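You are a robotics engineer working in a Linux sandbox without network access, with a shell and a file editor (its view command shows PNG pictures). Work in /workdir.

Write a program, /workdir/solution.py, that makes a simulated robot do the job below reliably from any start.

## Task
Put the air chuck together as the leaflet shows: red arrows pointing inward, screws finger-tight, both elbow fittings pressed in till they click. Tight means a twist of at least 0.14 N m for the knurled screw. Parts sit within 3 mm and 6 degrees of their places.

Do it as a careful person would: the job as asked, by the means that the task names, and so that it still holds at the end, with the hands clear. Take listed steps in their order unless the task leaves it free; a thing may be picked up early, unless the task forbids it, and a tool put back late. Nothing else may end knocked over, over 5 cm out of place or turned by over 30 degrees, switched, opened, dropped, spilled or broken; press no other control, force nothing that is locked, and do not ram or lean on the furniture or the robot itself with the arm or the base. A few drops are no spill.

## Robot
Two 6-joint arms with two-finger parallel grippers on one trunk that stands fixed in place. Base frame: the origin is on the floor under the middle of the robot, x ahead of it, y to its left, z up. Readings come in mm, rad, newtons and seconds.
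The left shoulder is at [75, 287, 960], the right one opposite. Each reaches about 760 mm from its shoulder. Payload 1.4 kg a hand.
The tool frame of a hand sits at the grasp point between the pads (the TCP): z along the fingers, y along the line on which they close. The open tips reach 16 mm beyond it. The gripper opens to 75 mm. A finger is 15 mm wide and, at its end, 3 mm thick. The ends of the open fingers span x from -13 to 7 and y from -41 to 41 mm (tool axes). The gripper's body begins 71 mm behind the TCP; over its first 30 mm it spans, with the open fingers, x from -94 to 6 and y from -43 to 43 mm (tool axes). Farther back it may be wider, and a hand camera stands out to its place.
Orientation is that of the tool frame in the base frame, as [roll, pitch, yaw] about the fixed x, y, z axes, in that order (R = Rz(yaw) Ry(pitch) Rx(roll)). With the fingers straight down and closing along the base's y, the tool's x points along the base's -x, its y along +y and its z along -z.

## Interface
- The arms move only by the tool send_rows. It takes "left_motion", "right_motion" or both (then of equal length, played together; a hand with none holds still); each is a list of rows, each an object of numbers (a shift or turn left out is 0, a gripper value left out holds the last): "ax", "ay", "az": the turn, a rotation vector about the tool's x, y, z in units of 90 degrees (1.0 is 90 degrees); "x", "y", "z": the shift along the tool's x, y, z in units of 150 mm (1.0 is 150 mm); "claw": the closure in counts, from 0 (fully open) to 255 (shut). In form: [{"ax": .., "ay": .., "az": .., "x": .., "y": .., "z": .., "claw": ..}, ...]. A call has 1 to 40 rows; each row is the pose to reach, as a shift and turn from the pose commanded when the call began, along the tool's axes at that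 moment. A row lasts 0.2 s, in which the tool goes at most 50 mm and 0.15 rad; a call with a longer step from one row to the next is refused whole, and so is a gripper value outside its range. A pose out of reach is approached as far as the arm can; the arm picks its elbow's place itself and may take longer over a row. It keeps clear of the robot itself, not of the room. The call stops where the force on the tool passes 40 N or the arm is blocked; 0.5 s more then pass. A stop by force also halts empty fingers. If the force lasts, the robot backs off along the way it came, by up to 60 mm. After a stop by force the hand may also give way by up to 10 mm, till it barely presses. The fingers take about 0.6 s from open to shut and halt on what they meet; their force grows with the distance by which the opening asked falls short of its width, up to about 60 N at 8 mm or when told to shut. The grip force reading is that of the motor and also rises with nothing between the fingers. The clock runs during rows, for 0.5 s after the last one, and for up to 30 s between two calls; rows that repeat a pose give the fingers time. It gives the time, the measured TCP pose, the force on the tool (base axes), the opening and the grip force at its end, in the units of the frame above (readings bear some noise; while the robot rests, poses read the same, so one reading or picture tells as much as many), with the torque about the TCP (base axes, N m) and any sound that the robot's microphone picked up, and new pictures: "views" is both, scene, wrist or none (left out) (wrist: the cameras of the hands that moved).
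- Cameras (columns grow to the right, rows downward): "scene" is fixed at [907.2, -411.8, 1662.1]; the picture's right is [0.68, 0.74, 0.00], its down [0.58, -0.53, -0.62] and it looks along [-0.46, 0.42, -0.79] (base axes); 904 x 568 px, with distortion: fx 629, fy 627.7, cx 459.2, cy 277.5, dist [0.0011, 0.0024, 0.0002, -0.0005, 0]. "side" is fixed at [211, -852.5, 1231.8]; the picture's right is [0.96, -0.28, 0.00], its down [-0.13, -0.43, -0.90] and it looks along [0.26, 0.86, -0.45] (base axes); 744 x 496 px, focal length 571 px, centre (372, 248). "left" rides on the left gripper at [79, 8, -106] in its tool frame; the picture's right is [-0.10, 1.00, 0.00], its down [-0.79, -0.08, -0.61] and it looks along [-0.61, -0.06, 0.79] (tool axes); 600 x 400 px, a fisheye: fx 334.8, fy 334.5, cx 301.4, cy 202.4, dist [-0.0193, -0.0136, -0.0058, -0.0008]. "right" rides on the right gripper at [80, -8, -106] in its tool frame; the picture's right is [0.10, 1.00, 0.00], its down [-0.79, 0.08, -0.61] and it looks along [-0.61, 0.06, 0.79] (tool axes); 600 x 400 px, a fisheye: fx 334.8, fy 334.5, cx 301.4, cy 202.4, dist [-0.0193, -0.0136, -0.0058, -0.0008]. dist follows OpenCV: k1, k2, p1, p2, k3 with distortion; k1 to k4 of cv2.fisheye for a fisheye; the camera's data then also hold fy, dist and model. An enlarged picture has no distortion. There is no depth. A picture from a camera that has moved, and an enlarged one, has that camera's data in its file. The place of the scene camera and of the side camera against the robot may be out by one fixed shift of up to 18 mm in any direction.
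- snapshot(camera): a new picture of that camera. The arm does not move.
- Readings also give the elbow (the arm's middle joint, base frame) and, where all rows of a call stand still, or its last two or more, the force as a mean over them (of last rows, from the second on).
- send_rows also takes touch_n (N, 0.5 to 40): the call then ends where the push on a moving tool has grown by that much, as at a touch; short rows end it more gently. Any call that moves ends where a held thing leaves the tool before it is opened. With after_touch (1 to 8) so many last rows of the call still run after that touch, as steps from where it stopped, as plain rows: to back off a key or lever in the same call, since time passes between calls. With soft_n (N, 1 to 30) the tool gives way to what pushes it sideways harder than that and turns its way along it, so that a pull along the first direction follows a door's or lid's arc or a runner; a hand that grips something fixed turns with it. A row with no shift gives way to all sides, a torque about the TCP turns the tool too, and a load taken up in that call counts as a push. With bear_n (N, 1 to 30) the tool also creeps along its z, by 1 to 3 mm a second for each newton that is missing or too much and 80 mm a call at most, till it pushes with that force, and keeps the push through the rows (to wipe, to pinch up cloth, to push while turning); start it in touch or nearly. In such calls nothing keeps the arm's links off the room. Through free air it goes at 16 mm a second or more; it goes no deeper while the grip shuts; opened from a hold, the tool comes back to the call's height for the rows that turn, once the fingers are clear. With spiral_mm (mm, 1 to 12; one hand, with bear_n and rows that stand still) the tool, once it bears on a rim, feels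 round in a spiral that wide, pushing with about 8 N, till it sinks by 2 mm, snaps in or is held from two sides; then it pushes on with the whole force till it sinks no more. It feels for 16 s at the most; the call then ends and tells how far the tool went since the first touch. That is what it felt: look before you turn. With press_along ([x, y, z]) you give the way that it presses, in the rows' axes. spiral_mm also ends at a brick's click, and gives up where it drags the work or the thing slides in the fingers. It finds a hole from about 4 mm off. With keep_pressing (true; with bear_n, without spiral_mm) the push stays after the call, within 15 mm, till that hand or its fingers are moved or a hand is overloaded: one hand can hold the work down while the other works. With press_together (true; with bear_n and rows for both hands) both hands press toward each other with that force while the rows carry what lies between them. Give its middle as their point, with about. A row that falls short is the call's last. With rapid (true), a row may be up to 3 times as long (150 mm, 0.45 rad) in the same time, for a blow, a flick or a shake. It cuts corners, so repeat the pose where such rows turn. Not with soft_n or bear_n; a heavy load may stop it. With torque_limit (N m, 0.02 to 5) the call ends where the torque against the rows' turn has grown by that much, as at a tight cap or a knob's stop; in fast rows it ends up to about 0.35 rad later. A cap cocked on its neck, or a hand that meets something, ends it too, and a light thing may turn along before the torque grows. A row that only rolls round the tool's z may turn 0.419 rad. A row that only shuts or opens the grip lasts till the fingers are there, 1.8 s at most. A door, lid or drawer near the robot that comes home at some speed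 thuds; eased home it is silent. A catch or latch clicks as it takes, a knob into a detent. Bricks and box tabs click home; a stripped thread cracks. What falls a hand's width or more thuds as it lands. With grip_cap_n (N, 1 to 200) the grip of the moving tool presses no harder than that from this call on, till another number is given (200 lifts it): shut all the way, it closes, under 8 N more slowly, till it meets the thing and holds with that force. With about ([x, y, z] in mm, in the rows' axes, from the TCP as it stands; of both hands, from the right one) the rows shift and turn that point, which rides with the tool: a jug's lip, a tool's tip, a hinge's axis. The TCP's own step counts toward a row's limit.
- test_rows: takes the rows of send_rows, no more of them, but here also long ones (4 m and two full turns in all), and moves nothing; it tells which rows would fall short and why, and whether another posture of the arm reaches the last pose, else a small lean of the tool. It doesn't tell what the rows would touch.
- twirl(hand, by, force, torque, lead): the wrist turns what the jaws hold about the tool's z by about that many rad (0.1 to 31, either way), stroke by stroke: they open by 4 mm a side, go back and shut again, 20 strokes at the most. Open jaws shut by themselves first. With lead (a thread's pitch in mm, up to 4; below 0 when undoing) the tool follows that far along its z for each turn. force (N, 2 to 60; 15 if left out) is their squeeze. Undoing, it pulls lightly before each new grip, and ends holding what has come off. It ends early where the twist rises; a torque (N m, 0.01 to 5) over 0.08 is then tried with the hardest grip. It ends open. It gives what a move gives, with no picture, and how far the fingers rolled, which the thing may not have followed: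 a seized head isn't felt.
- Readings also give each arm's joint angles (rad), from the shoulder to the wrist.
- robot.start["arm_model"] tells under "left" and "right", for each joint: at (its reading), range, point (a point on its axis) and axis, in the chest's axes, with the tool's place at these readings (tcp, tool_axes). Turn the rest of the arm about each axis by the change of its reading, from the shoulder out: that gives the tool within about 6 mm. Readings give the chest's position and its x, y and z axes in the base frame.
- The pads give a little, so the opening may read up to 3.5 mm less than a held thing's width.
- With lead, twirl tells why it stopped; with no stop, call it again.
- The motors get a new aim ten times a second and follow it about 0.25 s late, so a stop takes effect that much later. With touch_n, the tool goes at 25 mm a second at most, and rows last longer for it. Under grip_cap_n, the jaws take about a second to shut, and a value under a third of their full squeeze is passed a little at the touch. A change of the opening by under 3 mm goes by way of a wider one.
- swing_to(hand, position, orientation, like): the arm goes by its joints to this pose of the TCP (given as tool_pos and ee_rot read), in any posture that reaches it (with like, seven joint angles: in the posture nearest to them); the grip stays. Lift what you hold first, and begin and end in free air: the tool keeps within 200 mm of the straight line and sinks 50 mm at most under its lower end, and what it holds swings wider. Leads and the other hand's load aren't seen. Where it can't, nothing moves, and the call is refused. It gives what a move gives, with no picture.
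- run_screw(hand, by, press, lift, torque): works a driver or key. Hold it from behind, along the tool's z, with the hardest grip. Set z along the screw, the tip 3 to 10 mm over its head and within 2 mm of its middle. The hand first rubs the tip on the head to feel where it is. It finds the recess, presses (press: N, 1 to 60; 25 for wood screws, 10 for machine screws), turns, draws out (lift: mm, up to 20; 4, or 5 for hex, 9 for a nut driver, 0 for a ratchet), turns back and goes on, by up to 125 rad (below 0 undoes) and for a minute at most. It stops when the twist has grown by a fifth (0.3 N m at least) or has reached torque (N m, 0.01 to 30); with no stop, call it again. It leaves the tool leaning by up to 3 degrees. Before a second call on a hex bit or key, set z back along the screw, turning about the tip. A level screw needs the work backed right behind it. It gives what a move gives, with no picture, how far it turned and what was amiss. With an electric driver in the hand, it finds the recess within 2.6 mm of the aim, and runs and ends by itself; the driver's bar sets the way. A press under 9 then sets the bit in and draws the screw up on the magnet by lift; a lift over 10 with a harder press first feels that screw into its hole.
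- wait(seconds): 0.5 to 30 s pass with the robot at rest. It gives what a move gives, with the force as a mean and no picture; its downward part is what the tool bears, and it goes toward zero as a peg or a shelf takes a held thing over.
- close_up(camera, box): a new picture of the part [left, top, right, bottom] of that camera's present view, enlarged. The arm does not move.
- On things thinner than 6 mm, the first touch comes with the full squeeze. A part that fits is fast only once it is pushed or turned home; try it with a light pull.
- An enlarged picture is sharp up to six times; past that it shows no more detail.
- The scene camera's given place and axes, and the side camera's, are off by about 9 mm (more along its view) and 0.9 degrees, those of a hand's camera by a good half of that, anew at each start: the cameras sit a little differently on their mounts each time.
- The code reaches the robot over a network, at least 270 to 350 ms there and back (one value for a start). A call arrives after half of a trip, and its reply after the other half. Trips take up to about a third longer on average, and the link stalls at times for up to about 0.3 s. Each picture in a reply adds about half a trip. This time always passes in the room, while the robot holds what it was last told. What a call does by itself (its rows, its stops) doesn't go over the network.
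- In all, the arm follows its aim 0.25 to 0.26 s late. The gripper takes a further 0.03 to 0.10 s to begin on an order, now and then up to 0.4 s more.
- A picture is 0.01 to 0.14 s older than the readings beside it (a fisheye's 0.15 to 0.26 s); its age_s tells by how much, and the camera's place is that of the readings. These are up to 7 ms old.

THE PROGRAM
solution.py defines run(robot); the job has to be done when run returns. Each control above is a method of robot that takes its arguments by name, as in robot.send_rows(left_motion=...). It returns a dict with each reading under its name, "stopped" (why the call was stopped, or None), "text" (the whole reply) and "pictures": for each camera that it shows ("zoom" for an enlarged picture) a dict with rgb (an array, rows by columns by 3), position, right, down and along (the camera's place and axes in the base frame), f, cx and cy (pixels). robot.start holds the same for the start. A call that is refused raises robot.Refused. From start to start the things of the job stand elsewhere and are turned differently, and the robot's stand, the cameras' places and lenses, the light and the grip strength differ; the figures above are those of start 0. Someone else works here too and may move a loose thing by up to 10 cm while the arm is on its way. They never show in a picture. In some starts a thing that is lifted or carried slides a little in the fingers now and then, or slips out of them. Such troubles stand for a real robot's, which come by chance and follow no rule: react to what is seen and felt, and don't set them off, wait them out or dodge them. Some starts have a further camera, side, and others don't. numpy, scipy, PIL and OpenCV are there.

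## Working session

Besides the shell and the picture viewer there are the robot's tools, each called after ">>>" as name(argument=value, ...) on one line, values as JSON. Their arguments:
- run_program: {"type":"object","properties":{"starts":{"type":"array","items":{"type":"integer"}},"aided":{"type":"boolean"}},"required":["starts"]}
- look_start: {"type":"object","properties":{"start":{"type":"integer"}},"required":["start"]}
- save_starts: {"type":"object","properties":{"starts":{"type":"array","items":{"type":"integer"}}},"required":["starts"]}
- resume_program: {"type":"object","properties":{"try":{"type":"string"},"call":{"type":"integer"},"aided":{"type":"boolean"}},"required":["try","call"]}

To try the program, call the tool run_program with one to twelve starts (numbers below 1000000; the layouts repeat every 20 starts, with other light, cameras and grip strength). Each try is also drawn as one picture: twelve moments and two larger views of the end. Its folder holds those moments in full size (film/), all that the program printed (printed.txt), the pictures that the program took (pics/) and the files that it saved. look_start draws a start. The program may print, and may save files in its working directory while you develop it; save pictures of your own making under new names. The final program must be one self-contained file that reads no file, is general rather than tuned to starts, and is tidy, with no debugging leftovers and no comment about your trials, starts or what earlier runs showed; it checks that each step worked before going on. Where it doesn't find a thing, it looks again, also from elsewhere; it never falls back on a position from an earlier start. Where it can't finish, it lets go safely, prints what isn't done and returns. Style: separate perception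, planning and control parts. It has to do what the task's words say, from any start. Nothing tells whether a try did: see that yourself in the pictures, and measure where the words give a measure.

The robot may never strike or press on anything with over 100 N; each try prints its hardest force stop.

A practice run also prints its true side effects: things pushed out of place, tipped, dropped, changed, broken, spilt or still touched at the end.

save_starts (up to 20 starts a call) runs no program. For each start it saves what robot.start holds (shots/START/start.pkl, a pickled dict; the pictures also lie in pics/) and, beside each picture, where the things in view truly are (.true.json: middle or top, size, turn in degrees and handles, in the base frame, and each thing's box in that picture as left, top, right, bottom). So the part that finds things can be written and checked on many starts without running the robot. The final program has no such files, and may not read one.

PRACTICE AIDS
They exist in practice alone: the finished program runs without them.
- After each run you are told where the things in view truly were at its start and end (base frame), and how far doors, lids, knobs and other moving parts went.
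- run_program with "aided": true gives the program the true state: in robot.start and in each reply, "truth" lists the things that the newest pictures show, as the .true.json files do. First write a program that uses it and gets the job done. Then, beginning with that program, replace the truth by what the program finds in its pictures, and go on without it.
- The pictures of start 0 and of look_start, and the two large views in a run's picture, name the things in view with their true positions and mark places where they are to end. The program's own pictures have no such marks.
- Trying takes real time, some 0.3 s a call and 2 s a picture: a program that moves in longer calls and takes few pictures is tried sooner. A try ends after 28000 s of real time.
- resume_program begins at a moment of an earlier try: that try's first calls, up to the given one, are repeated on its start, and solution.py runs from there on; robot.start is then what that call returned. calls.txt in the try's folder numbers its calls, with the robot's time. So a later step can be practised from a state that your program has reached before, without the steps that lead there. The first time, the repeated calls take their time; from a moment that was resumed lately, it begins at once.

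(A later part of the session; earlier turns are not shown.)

>>> run_program(starts=[120,121,122,123,124,125,126,127,128,129,130,131])

```text
start 120: the program ran to its end; ended at 240 s after 80 calls; force stops 0; side effects: none; picture: runs/024_start120/film.png
truly, at the start (base frame, mm): green spring middle [411.0, 381.0, 768.0], turned -90.0 degrees; green spring middle [411.0, 326.0, 768.0], turned -90.0 degrees; green spring middle [412.0, 271.0, 768.0], turned -90.0 degrees; bronze piston middle [619.0, 408.0, 748.0], turned -96.0 degrees; wedge slide middle [436.0, 212.0, 764.0], turned 4.0 degrees; wedge slide middle [437.0, 160.0, 764.0], turned -4.0 degrees; red seal ring middle [642.0, 214.0, 757.0], turned -100.0 degrees; chuck cover middle [595.0, -257.0, 759.0], turned -101.0 degrees; locating block middle [392.0, -203.0, 769.0], turned 3.0 degrees; locating block middle [392.0, -247.0, 769.0], turned -3.0 degrees; locating block middle [392.0, -291.0, 769.0], turned 3.0 degrees; locating block middle [392.0, -335.0, 770.0], turned -3.0 degrees; knurled screw middle [448.0, -218.0, 761.0], turned -90.0 degrees; knurled screw middle [448.0, -288.0, 761.0], turned -90.0 degrees; knurled screw middle [448.0, -358.0, 761.0], turned -90.0 degrees; knurled screw middle [447.0, -428.0, 761.0], turned -90.0 degrees
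truly, at the end (base frame, mm): green spring middle [411.0, 381.0, 768.0], turned -90.0 degrees; green spring middle [382.0, -4.0, 750.0], turned -89.0 degrees; green spring middle [592.0, 0.0, 762.0], turned -160.0 degrees; bronze piston middle [619.0, 408.0, 748.0], turned -96.0 degrees; wedge slide middle [436.0, 212.0, 764.0], turned 4.0 degrees; wedge slide middle [437.0, 160.0, 764.0], turned -4.0 degrees; red seal ring middle [642.0, 214.0, 757.0], turned -100.0 degrees; chuck cover middle [595.0, -257.0, 759.0], turned -101.0 degrees; locating block middle [392.0, -203.0, 769.0], turned 3.0 degrees; locating block middle [392.0, -247.0, 769.0], turned -3.0 degrees; locating block middle [392.0, -291.0, 769.0], turned 3.0 degrees; locating block middle [392.0, -335.0, 770.0], turned -3.0 degrees; knurled screw middle [448.0, -218.0, 761.0], turned -90.0 degrees; knurled screw middle [448.0, -288.0, 761.0], turned -90.0 degrees; knurled screw middle [448.0, -358.0, 761.0], turned -90.0 degrees; knurled screw middle [447.0, -428.0, 761.0], turned -90.0 degrees
TypeError: slice indices must be integers or None or have an __index__ method

start 121: the program ran to its end; ended at 452 s after 145 calls; force stops 0; side effects: none; picture: runs/024_start121/film.png
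truly, at the start (base frame, mm): green spring middle [385.0, 437.0, 768.0], turned -84.0 degrees; green spring middle [391.0, 383.0, 768.0], turned -84.0 degrees; green spring middle [397.0, 328.0, 768.0], turned -84.0 degrees; bronze piston middle [587.0, 424.0, 748.0], turned -84.0 degrees; wedge slide middle [427.0, 271.0, 764.0], turned 10.0 degrees; wedge slide middle [433.0, 219.0, 764.0], turned 2.0 degrees; red seal ring middle [633.0, 262.0, 757.0], turned -93.0 degrees; chuck cover middle [606.0, -246.0, 759.0], turned -91.0 degrees; locating block middle [388.0, -222.0, 769.0], turned 11.0 degrees; locating block middle [394.0, -266.0, 769.0], turned 5.0 degrees; locating block middle [400.0, -310.0, 769.0], turned 11.0 degrees; locating block middle [406.0, -353.0, 770.0], turned 5.0 degrees; knurled screw middle [446.0, -229.0, 761.0], turned -82.0 degrees; knurled screw middle [455.0, -299.0, 761.0], turned -82.0 degrees; knurled screw middle [465.0, -368.0, 761.0], turned -82.0 degrees; knurled screw middle [475.0, -437.0, 761.0], turned -82.0 degrees
truly, at the end (base frame, mm): green spring middle [383.0, 0.0, 750.0], turned -54.0 degrees; green spring middle [415.0, 177.0, 747.0], turned -81.0 degrees; green spring middle [594.0, -1.0, 762.0], turned -33.0 degrees; bronze piston middle [587.0, 424.0, 748.0], turned -84.0 degrees; wedge slide middle [429.0, 271.0, 764.0], turned 11.0 degrees; wedge slide middle [435.0, 219.0, 764.0], turned 3.0 degrees; red seal ring middle [633.0, 262.0, 757.0], turned -93.0 degrees; chuck cover middle [606.0, -246.0, 759.0], turned -91.0 degrees; locating block middle [388.0, -222.0, 769.0], turned 11.0 degrees; locating block middle [394.0, -266.0, 769.0], turned 5.0 degrees; locating block middle [400.0,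 -310.0, 769.0], turned 11.0 degrees; locating block middle [406.0, -353.0, 770.0], turned 5.0 degrees; knurled screw middle [446.0, -229.0, 761.0], turned -82.0 degrees; knurled screw middle [455.0, -299.0, 761.0], turned -82.0 degrees; knurled screw middle [465.0, -368.0, 761.0], turned -82.0 degrees; knurled screw middle [475.0, -437.0, 761.0], turned -82.0 degrees
TypeError: slice indices must be integers or None or have an __index__ method

start 122: the program ran to its end; ended at 250 s after 78 calls; force stops 0; side effects: none; picture: runs/024_start122/film.png
truly, at the start (base frame, mm): green spring middle [413.0, 449.0, 768.0], turned -86.0 degrees; green spring middle [416.0, 394.0, 768.0], turned -86.0 degrees; green spring middle [420.0, 339.0, 768.0], turned -86.0 degrees; bronze piston middle [640.0, 416.0, 748.0], turned -84.0 degrees; wedge slide middle [448.0, 281.0, 764.0], turned 8.0 degrees; wedge slide middle [451.0, 229.0, 764.0], turned 0.0 degrees; red seal ring middle [624.0, 209.0, 757.0], turned -103.0 degrees; chuck cover middle [633.0, -264.0, 759.0], turned -79.0 degrees; locating block middle [424.0, -179.0, 769.0], turned -6.0 degrees; locating block middle [416.0, -222.0, 769.0], turned -12.0 degrees; locating block middle [409.0, -265.0, 769.0], turned -6.0 degrees; locating block middle [402.0, -309.0, 770.0], turned -12.0 degrees; knurled screw middle [476.0, -203.0, 761.0], turned -99.0 degrees; knurled screw middle [465.0, -272.0, 761.0], turned -99.0 degrees; knurled screw middle [453.0, -341.0, 761.0], turned -99.0 degrees; knurled screw middle [442.0, -410.0, 761.0], turned -99.0 degrees
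truly, at the end (base frame, mm): green spring middle [413.0, 449.0, 768.0], turned -86.0 degrees; green spring middle [380.0, 3.0, 750.0], turned -54.0 degrees; green spring middle [593.0, -1.0, 762.0], turned -56.0 degrees; bronze piston middle [640.0, 416.0, 748.0], turned -84.0 degrees; wedge slide middle [448.0, 281.0, 764.0], turned 8.0 degrees; wedge slide middle [451.0, 229.0, 764.0], turned 0.0 degrees; red seal ring middle [624.0, 209.0, 757.0], turned -103.0 degrees; chuck cover middle [633.0, -264.0, 759.0], turned -79.0 degrees; locating block middle [424.0, -179.0, 769.0], turned -6.0 degrees; locating block middle [416.0, -222.0, 769.0], turned -12.0 degrees; locating block middle [409.0, -265.0, 769.0], turned -6.0 degrees; locating block middle [402.0, -309.0, 770.0], turned -12.0 degrees; knurled screw middle [476.0, -203.0, 761.0], turned -99.0 degrees; knurled screw middle [465.0, -272.0, 761.0], turned -99.0 degrees; knurled screw middle [453.0, -341.0, 761.0], turned -99.0 degrees; knurled screw middle [442.0, -410.0, 761.0], turned -99.0 degrees
TypeError: slice indices must be integers or None or have an __index__ method

start 123: the program ran to its end; ended at 242 s after 82 calls; force stops 0; side effects: none; picture: runs/024_start123/film.png
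truly, at the start (base frame, mm): green spring middle [382.0, 425.0, 768.0], turned -87.0 degrees; green spring middle [384.0, 370.0, 768.0], turned -87.0 degrees; green spring middle [387.0, 315.0, 768.0], turned -87.0 degrees; bronze piston middle [689.0, 373.0, 748.0], turned -81.0 degrees; wedge slide middle [414.0, 257.0, 764.0], turned 7.0 degrees; wedge slide middle [416.0, 205.0, 764.0], turned -1.0 degrees; red seal ring middle [622.0, 204.0, 757.0], turned -101.0 degrees; chuck cover middle [638.0, -250.0, 759.0], turned -76.0 degrees; locating block middle [383.0, -186.0, 769.0], turned 11.0 degrees; locating block middle [390.0, -229.0, 769.0], turned 5.0 degrees; locating block middle [396.0, -273.0, 769.0], turned 11.0 degrees; locating block middle [402.0, -317.0, 770.0], turned 5.0 degrees; knurled screw middle [441.0, -193.0, 761.0], turned -82.0 degrees; knurled screw middle [451.0, -262.0, 761.0], turned -82.0 degrees; knurled screw middle [461.0, -331.0, 761.0], turned -82.0 degrees; knurled screw middle [471.0, -401.0, 761.0], turned -82.0 degrees
truly, at the end (base frame, mm): green spring middle [382.0, 425.0, 768.0], turned -87.0 degrees; green spring middle [382.0, 14.0, 750.0], turned -87.0 degrees; green spring middle [593.0, -1.0, 762.0], turned -40.0 degrees; bronze piston middle [689.0, 373.0, 748.0], turned -81.0 degrees; wedge slide middle [414.0, 257.0, 764.0], turned 7.0 degrees; wedge slide middle [416.0, 205.0, 764.0], turned -1.0 degrees; red seal ring middle [622.0, 204.0, 757.0], turned -101.0 degrees; chuck cover middle [638.0, -250.0, 759.0], turned -76.0 degrees; locating block middle [383.0, -186.0, 769.0], turned 11.0 degrees; locating block middle [390.0, -229.0, 769.0], turned 5.0 degrees; locating block middle [396.0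, -273.0, 769.0], turned 11.0 degrees; locating block middle [402.0, -317.0, 770.0], turned 5.0 degrees; knurled screw middle [441.0, -193.0, 761.0], turned -82.0 degrees; knurled screw middle [451.0, -262.0, 761.0], turned -82.0 degrees; knurled screw middle [461.0, -331.0, 761.0], turned -82.0 degrees; knurled screw middle [471.0, -401.0, 761.0], turned -82.0 degrees
TypeError: slice indices must be integers or None or have an __index__ method

start 124: the program ran to its end; ended at 244 s after 78 calls; force stops 0; side effects: none; picture: runs/024_start124/film.png
truly, at the start (base frame, mm): green spring middle [421.0, 395.0, 768.0], turned -97.0 degrees; green spring middle [414.0, 340.0, 768.0], turned -97.0 degrees; green spring middle [407.0, 285.0, 768.0], turned -97.0 degrees; bronze piston middle [613.0, 404.0, 748.0], turned -81.0 degrees; wedge slide middle [424.0, 223.0, 764.0], turned -3.0 degrees; wedge slide middle [417.0, 171.0, 764.0], turned -11.0 degrees; red seal ring middle [612.0, 224.0, 757.0], turned -97.0 degrees; chuck cover middle [615.0, -223.0, 759.0], turned -84.0 degrees; locating block middle [429.0, -195.0, 769.0], turned 3.0 degrees; locating block middle [429.0, -239.0, 769.0], turned -3.0 degrees; locating block middle [429.0, -283.0, 769.0], turned 3.0 degrees; locating block middle [429.0, -327.0, 770.0], turned -3.0 degrees; knurled screw middle [485.0, -210.0, 761.0], turned -90.0 degrees; knurled screw middle [485.0, -280.0, 761.0], turned -90.0 degrees; knurled screw middle [485.0, -350.0, 761.0], turned -90.0 degrees; knurled screw middle [485.0, -420.0, 761.0], turned -90.0 degrees
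truly, at the end (base frame, mm): green spring middle [421.0, 395.0, 768.0], turned -97.0 degrees; green spring middle [381.0, 2.0, 750.0], turned -97.0 degrees; green spring middle [593.0, 0.0, 762.0], turned -168.0 degrees; bronze piston middle [613.0, 404.0, 748.0], turned -81.0 degrees; wedge slide middle [424.0, 223.0, 764.0], turned -3.0 degrees; wedge slide middle [417.0, 171.0, 764.0], turned -11.0 degrees; red seal ring middle [612.0, 224.0, 757.0], turned -97.0 degrees; chuck cover middle [615.0, -223.0, 759.0], turned -84.0 degrees; locating block middle [429.0, -195.0, 769.0], turned 3.0 degrees; locating block middle [429.0, -239.0, 769.0], turned -3.0 degrees; locating block middle [429.0, -283.0, 769.0], turned 3.0 degrees; locating block middle [429.0, -327.0, 770.0], turned -3.0 degrees; knurled screw middle [485.0, -210.0, 761.0], turned -90.0 degrees; knurled screw middle [485.0, -280.0, 761.0], turned -90.0 degrees; knurled screw middle [485.0, -350.0, 761.0], turned -90.0 degrees; knurled screw middle [485.0, -420.0, 761.0], turned -90.0 degrees
TypeError: slice indices must be integers or None or have an __index__ method

start 125: the program ran to its end; ended at 253 s after 81 calls; force stops 0; side effects: none; picture: runs/024_start125/film.png
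truly, at the start (base frame, mm): green spring middle [386.0, 424.0, 768.0], turned -90.0 degrees; green spring middle [385.0, 369.0, 768.0], turned -90.0 degrees; green spring middle [385.0, 314.0, 768.0], turned -90.0 degrees; bronze piston middle [553.0, 417.0, 748.0], turned -127.0 degrees; wedge slide middle [409.0, 254.0, 764.0], turned 4.0 degrees; wedge slide middle [409.0, 202.0, 764.0], turned -4.0 degrees; red seal ring middle [609.0, 217.0, 757.0], turned -98.0 degrees; chuck cover middle [604.0, -233.0, 759.0], turned -85.0 degrees; locating block middle [393.0, -174.0, 769.0], turned 4.0 degrees; locating block middle [394.0, -218.0, 769.0], turned -2.0 degrees; locating block middle [395.0, -262.0, 769.0], turned 4.0 degrees; locating block middle [396.0, -306.0, 770.0], turned -2.0 degrees; knurled screw middle [449.0, -188.0, 761.0], turned -89.0 degrees; knurled screw middle [451.0, -258.0, 761.0], turned -89.0 degrees; knurled screw middle [452.0, -328.0, 761.0], turned -89.0 degrees; knurled screw middle [454.0, -398.0, 761.0], turned -89.0 degrees
truly, at the end (base frame, mm): green spring middle [386.0, 424.0, 768.0], turned -90.0 degrees; green spring middle [381.0, -3.0, 750.0], turned -90.0 degrees; green spring middle [593.0, 0.0, 762.0], turned -46.0 degrees; bronze piston middle [553.0, 417.0, 748.0], turned -127.0 degrees; wedge slide middle [409.0, 254.0, 764.0], turned 4.0 degrees; wedge slide middle [409.0, 202.0, 764.0], turned -4.0 degrees; red seal ring middle [609.0, 217.0, 757.0], turned -98.0 degrees; chuck cover middle [604.0, -233.0, 759.0], turned -85.0 degrees; locating block middle [393.0, -174.0, 769.0], turned 4.0 degrees; locating block middle [394.0, -218.0, 769.0], turned -2.0 degrees; locating block middle [395.0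, -262.0, 769.0], turned 4.0 degrees; locating block middle [396.0, -306.0, 770.0], turned -2.0 degrees; knurled screw middle [449.0, -188.0, 761.0], turned -89.0 degrees; knurled screw middle [451.0, -258.0, 761.0], turned -89.0 degrees; knurled screw middle [452.0, -328.0, 761.0], turned -89.0 degrees; knurled screw middle [454.0, -398.0, 761.0], turned -89.0 degrees
TypeError: slice indices must be integers or None or have an __index__ method

start 126: the program ran to its end; ended at 250 s after 83 calls; force stops 0; side effects: none; picture: runs/024_start126/film.png
truly, at the start (base frame, mm): green spring middle [427.0, 385.0, 768.0], turned -100.0 degrees; green spring middle [418.0, 331.0, 768.0], turned -100.0 degrees; green spring middle [408.0, 276.0, 768.0], turned -100.0 degrees; bronze piston middle [675.0, 409.0, 748.0], turned -86.0 degrees; wedge slide middle [422.0, 213.0, 764.0], turned -6.0 degrees; wedge slide middle [413.0, 162.0, 764.0], turned -14.0 degrees; red seal ring middle [637.0, 213.0, 757.0], turned -81.0 degrees; chuck cover middle [611.0, -258.0, 759.0], turned -69.0 degrees; locating block middle [386.0, -159.0, 769.0], turned 8.0 degrees; locating block middle [390.0, -203.0, 769.0], turned 2.0 degrees; locating block middle [394.0, -247.0, 769.0], turned 8.0 degrees; locating block middle [397.0, -291.0, 770.0], turned 2.0 degrees; knurled screw middle [443.0, -170.0, 761.0], turned -85.0 degrees; knurled screw middle [449.0, -239.0, 761.0], turned -85.0 degrees; knurled screw middle [455.0, -309.0, 761.0], turned -85.0 degrees; knurled screw middle [461.0, -379.0, 761.0], turned -85.0 degrees
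truly, at the end (base frame, mm): green spring middle [427.0, 385.0, 768.0], turned -100.0 degrees; green spring middle [381.0, 1.0, 750.0], turned -100.0 degrees; green spring middle [593.0, 0.0, 762.0], turned -166.0 degrees; bronze piston middle [675.0, 409.0, 748.0], turned -86.0 degrees; wedge slide middle [422.0, 213.0, 764.0], turned -6.0 degrees; wedge slide middle [413.0, 162.0, 764.0], turned -14.0 degrees; red seal ring middle [637.0, 213.0, 757.0], turned -81.0 degrees; chuck cover middle [611.0, -258.0, 759.0], turned -69.0 degrees; locating block middle [386.0, -159.0, 769.0], turned 8.0 degrees; locating block middle [390.0, -203.0, 769.0], turned 2.0 degrees; locating block middle [394.0, -247.0, 769.0], turned 8.0 degrees; locating block middle [397.0, -291.0, 770.0], turned 2.0 degrees; knurled screw middle [443.0, -170.0, 761.0], turned -85.0 degrees; knurled screw middle [449.0, -239.0, 761.0], turned -85.0 degrees; knurled screw middle [455.0, -309.0, 761.0], turned -85.0 degrees; knurled screw middle [461.0, -379.0, 761.0], turned -85.0 degrees
TypeError: slice indices must be integers or None or have an __index__ method

start 127: the program ran to its end; ended at 283 s after 98 calls; force stops 0; side effects: none; picture: runs/024_start127/film.png
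truly, at the start (base frame, mm): green spring middle [410.0, 403.0, 768.0], turned -90.0 degrees; green spring middle [410.0, 348.0, 768.0], turned -90.0 degrees; green spring middle [410.0, 293.0, 768.0], turned -90.0 degrees; bronze piston middle [674.0, 404.0, 748.0], turned -91.0 degrees; wedge slide middle [434.0, 233.0, 764.0], turned 4.0 degrees; wedge slide middle [435.0, 181.0, 764.0], turned -4.0 degrees; red seal ring middle [630.0, 245.0, 757.0], turned -99.0 degrees; chuck cover middle [629.0, -220.0, 759.0], turned -69.0 degrees; locating block middle [407.0, -166.0, 769.0], turned 0.0 degrees; locating block middle [405.0, -209.0, 769.0], turned -6.0 degrees; locating block middle [402.0, -253.0, 769.0], turned 0.0 degrees; locating block middle [399.0, -297.0, 770.0], turned -6.0 degrees; knurled screw middle [462.0, -184.0, 761.0], turned -93.0 degrees; knurled screw middle [458.0, -254.0, 761.0], turned -93.0 degrees; knurled screw middle [454.0, -324.0, 761.0], turned -93.0 degrees; knurled screw middle [450.0, -393.0, 761.0], turned -93.0 degrees
truly, at the end (base frame, mm): green spring middle [410.0, 403.0, 768.0], turned -90.0 degrees; green spring middle [379.0, -1.0, 750.0], turned -90.0 degrees; green spring middle [594.0, -1.0, 762.0], turned -164.0 degrees; bronze piston middle [674.0, 404.0, 748.0], turned -91.0 degrees; wedge slide middle [434.0, 233.0, 764.0], turned 4.0 degrees; wedge slide middle [435.0, 181.0, 764.0], turned -4.0 degrees; red seal ring middle [630.0, 245.0, 757.0], turned -99.0 degrees; chuck cover middle [629.0, -220.0, 759.0], turned -69.0 degrees; locating block middle [407.0, -166.0, 769.0], turned 0.0 degrees; locating block middle [405.0, -209.0, 769.0], turned -6.0 degrees; locating block middle [402.0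, -253.0, 769.0], turned 0.0 degrees; locating block middle [399.0, -297.0, 770.0], turned -6.0 degrees; knurled screw middle [462.0, -184.0, 761.0], turned -93.0 degrees; knurled screw middle [458.0, -254.0, 761.0], turned -93.0 degrees; knurled screw middle [454.0, -324.0, 761.0], turned -93.0 degrees; knurled screw middle [450.0, -393.0, 761.0], turned -93.0 degrees
TypeError: slice indices must be integers or None or have an __index__ method

start 128: the program ran to its end; ended at 246 s after 81 calls; force stops 0; side effects: none; picture: runs/024_start128/film.png
truly, at the start (base frame, mm): green spring middle [391.0, 423.0, 768.0], turned -84.0 degrees; green spring middle [397.0, 369.0, 768.0], turned -84.0 degrees; green spring middle [403.0, 314.0, 768.0], turned -84.0 degrees; bronze piston middle [589.0, 405.0, 748.0], turned -58.0 degrees; wedge slide middle [434.0, 257.0, 764.0], turned 10.0 degrees; wedge slide middle [440.0, 205.0, 764.0], turned 2.0 degrees; red seal ring middle [623.0, 211.0, 757.0], turned -92.0 degrees; chuck cover middle [646.0, -252.0, 759.0], turned -83.0 degrees; locating block middle [377.0, -159.0, 769.0], turned 11.0 degrees; locating block middle [383.0, -202.0, 769.0], turned 5.0 degrees; locating block middle [390.0, -246.0, 769.0], turned 11.0 degrees; locating block middle [396.0, -289.0, 770.0], turned 5.0 degrees; knurled screw middle [435.0, -165.0, 761.0], turned -82.0 degrees; knurled screw middle [445.0, -235.0, 761.0], turned -82.0 degrees; knurled screw middle [455.0, -304.0, 761.0], turned -82.0 degrees; knurled screw middle [465.0, -373.0, 761.0], turned -82.0 degrees
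truly, at the end (base frame, mm): green spring middle [391.0, 423.0, 768.0], turned -84.0 degrees; green spring middle [381.0, 10.0, 750.0], turned -83.0 degrees; green spring middle [594.0, -1.0, 762.0], turned -33.0 degrees; bronze piston middle [589.0, 405.0, 748.0], turned -58.0 degrees; wedge slide middle [434.0, 257.0, 764.0], turned 10.0 degrees; wedge slide middle [440.0, 205.0, 764.0], turned 2.0 degrees; red seal ring middle [623.0, 211.0, 757.0], turned -92.0 degrees; chuck cover middle [646.0, -252.0, 759.0], turned -83.0 degrees; locating block middle [377.0, -159.0, 769.0], turned 11.0 degrees; locating block middle [383.0, -202.0, 769.0], turned 5.0 degrees; locating block middle [390.0, -246.0, 769.0], turned 11.0 degrees; locating block middle [396.0, -289.0, 770.0], turned 5.0 degrees; knurled screw middle [435.0, -165.0, 761.0], turned -82.0 degrees; knurled screw middle [445.0, -235.0, 761.0], turned -82.0 degrees; knurled screw middle [455.0, -304.0, 761.0], turned -82.0 degrees; knurled screw middle [465.0, -373.0, 761.0], turned -82.0 degrees
TypeError: slice indices must be integers or None or have an __index__ method

start 129: the program ran to its end; ended at 252 s after 80 calls; force stops 0; side effects: none; picture: runs/024_start129/film.png
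truly, at the start (base frame, mm): green spring middle [403.0, 388.0, 768.0], turned -83.0 degrees; green spring middle [409.0, 334.0, 768.0], turned -83.0 degrees; green spring middle [416.0, 279.0, 768.0], turned -83.0 degrees; bronze piston middle [587.0, 417.0, 748.0], turned -94.0 degrees; wedge slide middle [447.0, 222.0, 764.0], turned 11.0 degrees; wedge slide middle [453.0, 170.0, 764.0], turned 3.0 degrees; red seal ring middle [653.0, 227.0, 757.0], turned -83.0 degrees; chuck cover middle [651.0, -244.0, 759.0], turned -78.0 degrees; locating block middle [397.0, -166.0, 769.0], turned 9.0 degrees; locating block middle [402.0, -209.0, 769.0], turned 3.0 degrees; locating block middle [406.0, -253.0, 769.0], turned 9.0 degrees; locating block middle [411.0, -297.0, 770.0], turned 3.0 degrees; knurled screw middle [454.0, -175.0, 761.0], turned -84.0 degrees; knurled screw middle [462.0, -244.0, 761.0], turned -84.0 degrees; knurled screw middle [469.0, -314.0, 761.0], turned -84.0 degrees; knurled screw middle [476.0, -384.0, 761.0], turned -84.0 degrees
truly, at the end (base frame, mm): green spring middle [403.0, 388.0, 768.0], turned -83.0 degrees; green spring middle [381.0, -5.0, 750.0], turned -83.0 degrees; green spring middle [592.0, 0.0, 762.0], turned -153.0 degrees; bronze piston middle [587.0, 417.0, 748.0], turned -94.0 degrees; wedge slide middle [447.0, 222.0, 764.0], turned 11.0 degrees; wedge slide middle [453.0, 170.0, 764.0], turned 3.0 degrees; red seal ring middle [653.0, 227.0, 757.0], turned -83.0 degrees; chuck cover middle [651.0, -244.0, 759.0], turned -78.0 degrees; locating block middle [397.0, -166.0, 769.0], turned 9.0 degrees; locating block middle [402.0, -209.0, 769.0], turned 3.0 degrees; locating block middle [406.0, -253.0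, 769.0], turned 9.0 degrees; locating block middle [411.0, -297.0, 770.0], turned 3.0 degrees; knurled screw middle [454.0, -175.0, 761.0], turned -84.0 degrees; knurled screw middle [462.0, -244.0, 761.0], turned -84.0 degrees; knurled screw middle [469.0, -314.0, 761.0], turned -84.0 degrees; knurled screw middle [476.0, -384.0, 761.0], turned -84.0 degrees
TypeError: slice indices must be integers or None or have an __index__ method

start 130: the program ran to its end; ended at 264 s after 91 calls; force stops 0; side effects: none; picture: runs/024_start130/film.png
truly, at the start (base frame, mm): green spring middle [402.0, 401.0, 768.0], turned -83.0 degrees; green spring middle [409.0, 346.0, 768.0], turned -83.0 degrees; green spring middle [416.0, 292.0, 768.0], turned -83.0 degrees; bronze piston middle [597.0, 391.0, 748.0], turned -118.0 degrees; wedge slide middle [447.0, 235.0, 764.0], turned 11.0 degrees; wedge slide middle [454.0, 184.0, 764.0], turned 3.0 degrees; red seal ring middle [624.0, 209.0, 757.0], turned -88.0 degrees; chuck cover middle [630.0, -225.0, 759.0], turned -76.0 degrees; locating block middle [397.0, -145.0, 769.0], turned 4.0 degrees; locating block middle [397.0, -189.0, 769.0], turned -2.0 degrees; locating block middle [397.0, -233.0, 769.0], turned 4.0 degrees; locating block middle [398.0, -277.0, 770.0], turned -2.0 degrees; knurled screw middle [453.0, -159.0, 761.0], turned -89.0 degrees; knurled screw middle [453.0, -229.0, 761.0], turned -89.0 degrees; knurled screw middle [454.0, -299.0, 761.0], turned -89.0 degrees; knurled screw middle [455.0, -369.0, 761.0], turned -89.0 degrees
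truly, at the end (base frame, mm): green spring middle [402.0, 401.0, 768.0], turned -83.0 degrees; green spring middle [379.0, 1.0, 750.0], turned -82.0 degrees; green spring middle [593.0, 0.0, 762.0], turned -32.0 degrees; bronze piston middle [597.0, 391.0, 748.0], turned -118.0 degrees; wedge slide middle [447.0, 235.0, 764.0], turned 11.0 degrees; wedge slide middle [454.0, 184.0, 764.0], turned 3.0 degrees; red seal ring middle [624.0, 209.0, 757.0], turned -88.0 degrees; chuck cover middle [630.0, -225.0, 759.0], turned -76.0 degrees; locating block middle [397.0, -145.0, 769.0], turned 4.0 degrees; locating block middle [397.0, -189.0, 769.0], turned -2.0 degrees; locating block middle [397.0, -233.0, 769.0], turned 4.0 degrees; locating block middle [398.0, -277.0, 770.0], turned -2.0 degrees; knurled screw middle [453.0, -159.0, 761.0], turned -89.0 degrees; knurled screw middle [453.0, -229.0, 761.0], turned -89.0 degrees; knurled screw middle [454.0, -299.0, 761.0], turned -89.0 degrees; knurled screw middle [455.0, -369.0, 761.0], turned -89.0 degrees
TypeError: slice indices must be integers or None or have an __index__ method

start 131: the program ran to its end; ended at 239 s after 81 calls; force stops 0; side effects: none; picture: runs/024_start131/film.png
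truly, at the start (base frame, mm): green spring middle [390.0, 416.0, 768.0], turned -84.0 degrees; green spring middle [396.0, 361.0, 768.0], turned -84.0 degrees; green spring middle [402.0, 307.0, 768.0], turned -84.0 degrees; bronze piston middle [638.0, 426.0, 748.0], turned -65.0 degrees; wedge slide middle [432.0, 250.0, 764.0], turned 10.0 degrees; wedge slide middle [438.0, 198.0, 764.0], turned 2.0 degrees; red seal ring middle [646.0, 230.0, 757.0], turned -98.0 degrees; chuck cover middle [633.0, -235.0, 759.0], turned -91.0 degrees; locating block middle [411.0, -154.0, 769.0], turned -2.0 degrees; locating block middle [407.0, -198.0, 769.0], turned -8.0 degrees; locating block middle [403.0, -242.0, 769.0], turned -2.0 degrees; locating block middle [400.0, -286.0, 770.0], turned -8.0 degrees; knurled screw middle [466.0, -174.0, 761.0], turned -95.0 degrees; knurled screw middle [460.0, -244.0, 761.0], turned -95.0 degrees; knurled screw middle [453.0, -313.0, 761.0], turned -95.0 degrees; knurled screw middle [447.0, -383.0, 761.0], turned -95.0 degrees
truly, at the end (base frame, mm): green spring middle [390.0, 416.0, 768.0], turned -84.0 degrees; green spring middle [380.0, 6.0, 750.0], turned -83.0 degrees; green spring middle [593.0, 0.0, 762.0], turned -167.0 degrees; bronze piston middle [638.0, 426.0, 748.0], turned -65.0 degrees; wedge slide middle [432.0, 250.0, 764.0], turned 10.0 degrees; wedge slide middle [438.0, 198.0, 764.0], turned 2.0 degrees; red seal ring middle [646.0, 230.0, 757.0], turned -98.0 degrees; chuck cover middle [633.0, -235.0, 759.0], turned -91.0 degrees; locating block middle [411.0, -154.0, 769.0], turned -2.0 degrees; locating block middle [407.0, -198.0, 769.0], turned -8.0 degrees; locating block middle [403.0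, -242.0, 769.0], turned -2.0 degrees; locating block middle [400.0, -286.0, 770.0], turned -8.0 degrees; knurled screw middle [466.0, -174.0, 761.0], turned -95.0 degrees; knurled screw middle [460.0, -244.0, 761.0], turned -95.0 degrees; knurled screw middle [453.0, -313.0, 761.0], turned -95.0 degrees; knurled screw middle [447.0, -383.0, 761.0], turned -95.0 degrees
TypeError: slice indices must be integers or None or have an __index__ method
```

```bash
cd /workdir; W=190 N=40 dev/L 024_start121 "=== SEAT spring .-14" "register|trim|look spring|approach|swayed|bedded|measure|grasp off|landed"; echo; W=190 N=8 dev/L 024_start120 "FORCED" "register|trim"; echo; W=200 N=6 dev/L 024_start131 DROPS; grep -h PLAN runs/024_start12[3-6]/log.txt | cut -c1-150
```

```text
64 === SEAT spring [-14. 24.25 -49. ] 
64 PLAN spring left False tilt 8 hd 0 -0 [0. 0. 13.] 16 spare 7.0 7.0 up [-0. -0. 1.] [0. 0. 1.]
73 gripped 14.5
75 FORCED DROP spring 0.5 [437.44 176.8 784.46]
77 FAILURE the held thing left the tool
77 LOST spring [437.24 176.69 784.27] 0.0 
81 seek spring [437.33 176.82 794.27] 70 1.06 [439. 176. 754.] [0.01 -0.01 1. ]
83 confirm 0.72 60 [438.33 176.05 744.69] [0.02 -0.04 1. ] moved [-0.47 -0.28 -9.68]
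83 PLAN spring left False tilt 20 hd -0 -0 [0. 0. 13.] 16 spare 5.5 7.0 up [0. -0. 1.] [0. 0. 1.]
99 gripped 0.0
99 FAILURE the spring is not in the fingers
103 seek spring [439.07 177.73 747.38] 70 1.06 [438. 178. 754.] [0.01 -0.01 1. ]
105 confirm 0.80 42 [439.12 176.14 745.05] [0.04 -0.05 1. ] moved [0.81 -1.42 -8.83]
105 PLAN spring left False tilt 32 hd -0 -0 [0. 0. 13.] 16 spare 5.5 7.0 up [0. -0.1 1. ] [0. 0. 1.]
121 gripped 0.3
121 FAILURE the spring is not in the fingers
125 seek spring [439.06 177.95 747.06] 70 1.01 [417. 178. 745.] [-0.99 -0.09 -0.04] 1.01 [417. 178. 745.] [0.99 0.1 0.04]
127 seek spring [439.06 177.95 747.06] 120 0.82 [417. 176. 740.] [-1. -0.07 -0.02] 0.81 [417. 176. 741.] [1. 0.07 0.02]
129 seek spring [439.06 177.95 747.06] 120 0.98 [418. 178. 743.] [0.99 0.15 -0.02] 0.98 [418. 178. 744.] [-0.99 -0.15 0.02] 0.79 [416. 178. 744.] [0.01 0.04 1. ]
131 seek spring [439.06 177.95 747.06] 170 0.98 [415. 179. 743.] [0.99 0.15 -0.02] 0.98 [415. 179. 743.] [-0.99 -0.16 0.02]
131 PLAN spring left False tilt 44 hd -30 -0 [0. 0. 13.] 16 spare 7.0 7.0 up [-0. -0. 1.] [0. 0. 1.]
137 gripped 14.6
141 set down [0.83 -2.82 1.99 -0.34 -0.44 0.09]
145 Traceback (most recent call last):
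TypeError: slice indices must be integers or None or have an __index__ method


0 DROPS 14 {}
4 tips left 75 0.9724194344555036 [7.19 1.4 -4.15 -0.03 -0.14 0.25]
6 tips left 25 0.9405563508005202 [7.28 1.35 -4.05 -0.16 -0.12 0.16]
8 body left share 0.85 1040 off [3.85 -14.6 2.6 0.22 -3.02 -3.54]
10 body left share 0.85 853 off [4.58 2.22 1.78 -0.36 -1.93 0.52]
12 body left share 0.89 855 off [-0.05 -0.16 -0.19 -0.09 0.24 0.09]
[40 113] PLAN spring left True tilt 44 hd -60 -22 [ 0.  0. 13.] 16 spare 7.0 5.5 up [-0. -0.  1.] [0. 0. 1.]
[68 206] PLAN spring left False tilt 8 hd -0 -0 [ 0.  0. 13.] 16 spare 7.0 7.0 up [ 0. -0.  1.] [0. 0. 1.]
[40 118] PLAN spring left True tilt 44 hd 60 -10 [ 0.  0. 13.] 16 spare 7.0 7.0 up [-0.  0.  1.] [0. 0. 1.]
[64 206] PLAN spring left False tilt 8 hd 0 -0 [ 0.  0. 13.] 16 spare 7.0 7.0 up [-0. -0.  1.] [0. 0. 1.]
[40 117] PLAN spring left True tilt 40 hd -60 -19 [ 0.  0. 13.] 16 spare 7.0 4.0 up [-0. -0.  1.] [0. 0. 1.]
[64 211] PLAN spring left False tilt 4 hd 0 -0 [ 0.  0. 13.] 16 spare 7.0 7.0 up [-0. -0.  1.] [0. 0. 1.]
[40 115] PLAN spring left True tilt 44 hd 50 -10 [ 0.  0. 13.] 16 spare 7.0 7.0 up [-0. -0.  1.] [0. 0. 1.]
[66 209] PLAN spring left False tilt 8 hd 0 -0 [ 0.  0. 13.] 16 spare 7.0 7.0 up [-0. -0.  1.] [0. 0. 1.]
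```

```bash
cd /workdir; W=170 N=32 KEEP="follow|nudge|route" dev/L 024_start121 "FORCED" "register|trim"; grep -E "shot" runs/024_start121/log.txt | tail -22 | awk '{printf "%s:%s:%s ",$1,$4,$5}'
```

```text
75 FORCED DROP spring 0.5 [437.44 176.8 784.46]
77 FAILURE the held thing left the tool
77 LOST spring [437.24 176.69 784.27] 0.0 
79 watch from [450.85 159.63 921.3 ] 90.0 5.700000000000017
81 seek spring [437.33 176.82 794.27] 70 1.06 [439. 176. 754.] [0.01 -0.01 1. ]
81 shot 12 seek
81 watch from [415.9 209.55 832.63] -75.0 24.299999999999983
83 confirm 0.72 60 [438.33 176.05 744.69] [0.02 -0.04 1. ] moved [-0.47 -0.28 -9.68]
83 shot 13 confirm
83 PLAN spring left False tilt 20 hd -0 -0 [0. 0. 13.] 16 spare 5.5 7.0 up [0. -0. 1.] [0. 0. 1.]
85 look spring share 1.05 60 moved [1.73 -0.93 -0.05] yaw -0.0
85 shot 14 look
88 look spring share 1.03 60 moved [1.71 -1.37 -1.33] yaw -0.0
88 shot 15 look
88 grasp off [1.94 -0.56 6.45] [0.11 0.25 0.05]
91 look spring share 1.03 60 moved [1.52 -0.57 -2.09] yaw -0.0
91 shot 16 look
91 grasp off [2.85 1.25 6.08] [-0.12 0.28 -0.14]
94 look spring share 1.03 60 moved [2.33 1.55 -1.72] yaw -0.0
94 shot 17 look
94 grasp off [1.25 0.22 6.43] [0.09 -0.13 -0.09]
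97 look spring share 1.03 60 moved [2.23 -0.27 -2.17] yaw -0.0
97 shot 18 look
97 grasp off [0.53 -0.43 6.76] [0.17 -0.33 -0.11]
99 gripped 0.0
99 FAILURE the spring is not in the fingers
101 watch from [452.59 160.55 921.3 ] 90.0 5.700000000000017
103 seek spring [439.07 177.73 747.38] 70 1.06 [438. 178. 754.] [0.01 -0.01 1. ]
103 shot 19 seek
103 watch from [412.04 223.36 824.34] -75.0 34.30000000000001
105 confirm 0.80 42 [439.12 176.14 745.05] [0.04 -0.05 1. ] moved [0.81 -1.42 -8.83]
105 shot 20 confirm
[69:10:look [72:11:look [81:12:seek [83:13:confirm [85:14:look [88:15:look [91:16:look [94:17:look [97:18:look [103:19:seek [105:20:confirm [107:21:look [110:22:look [113:23:look [116:24:look [119:25:look [125:26:seek [127:27:seek [129:28:seek [131:29:seek [133:30:look [136:31:look 
```

```bash
cd /workdir; dev/T 4 400 024_start121:12,13,14,18,25,26,27,29
```

```text
(no output)
```

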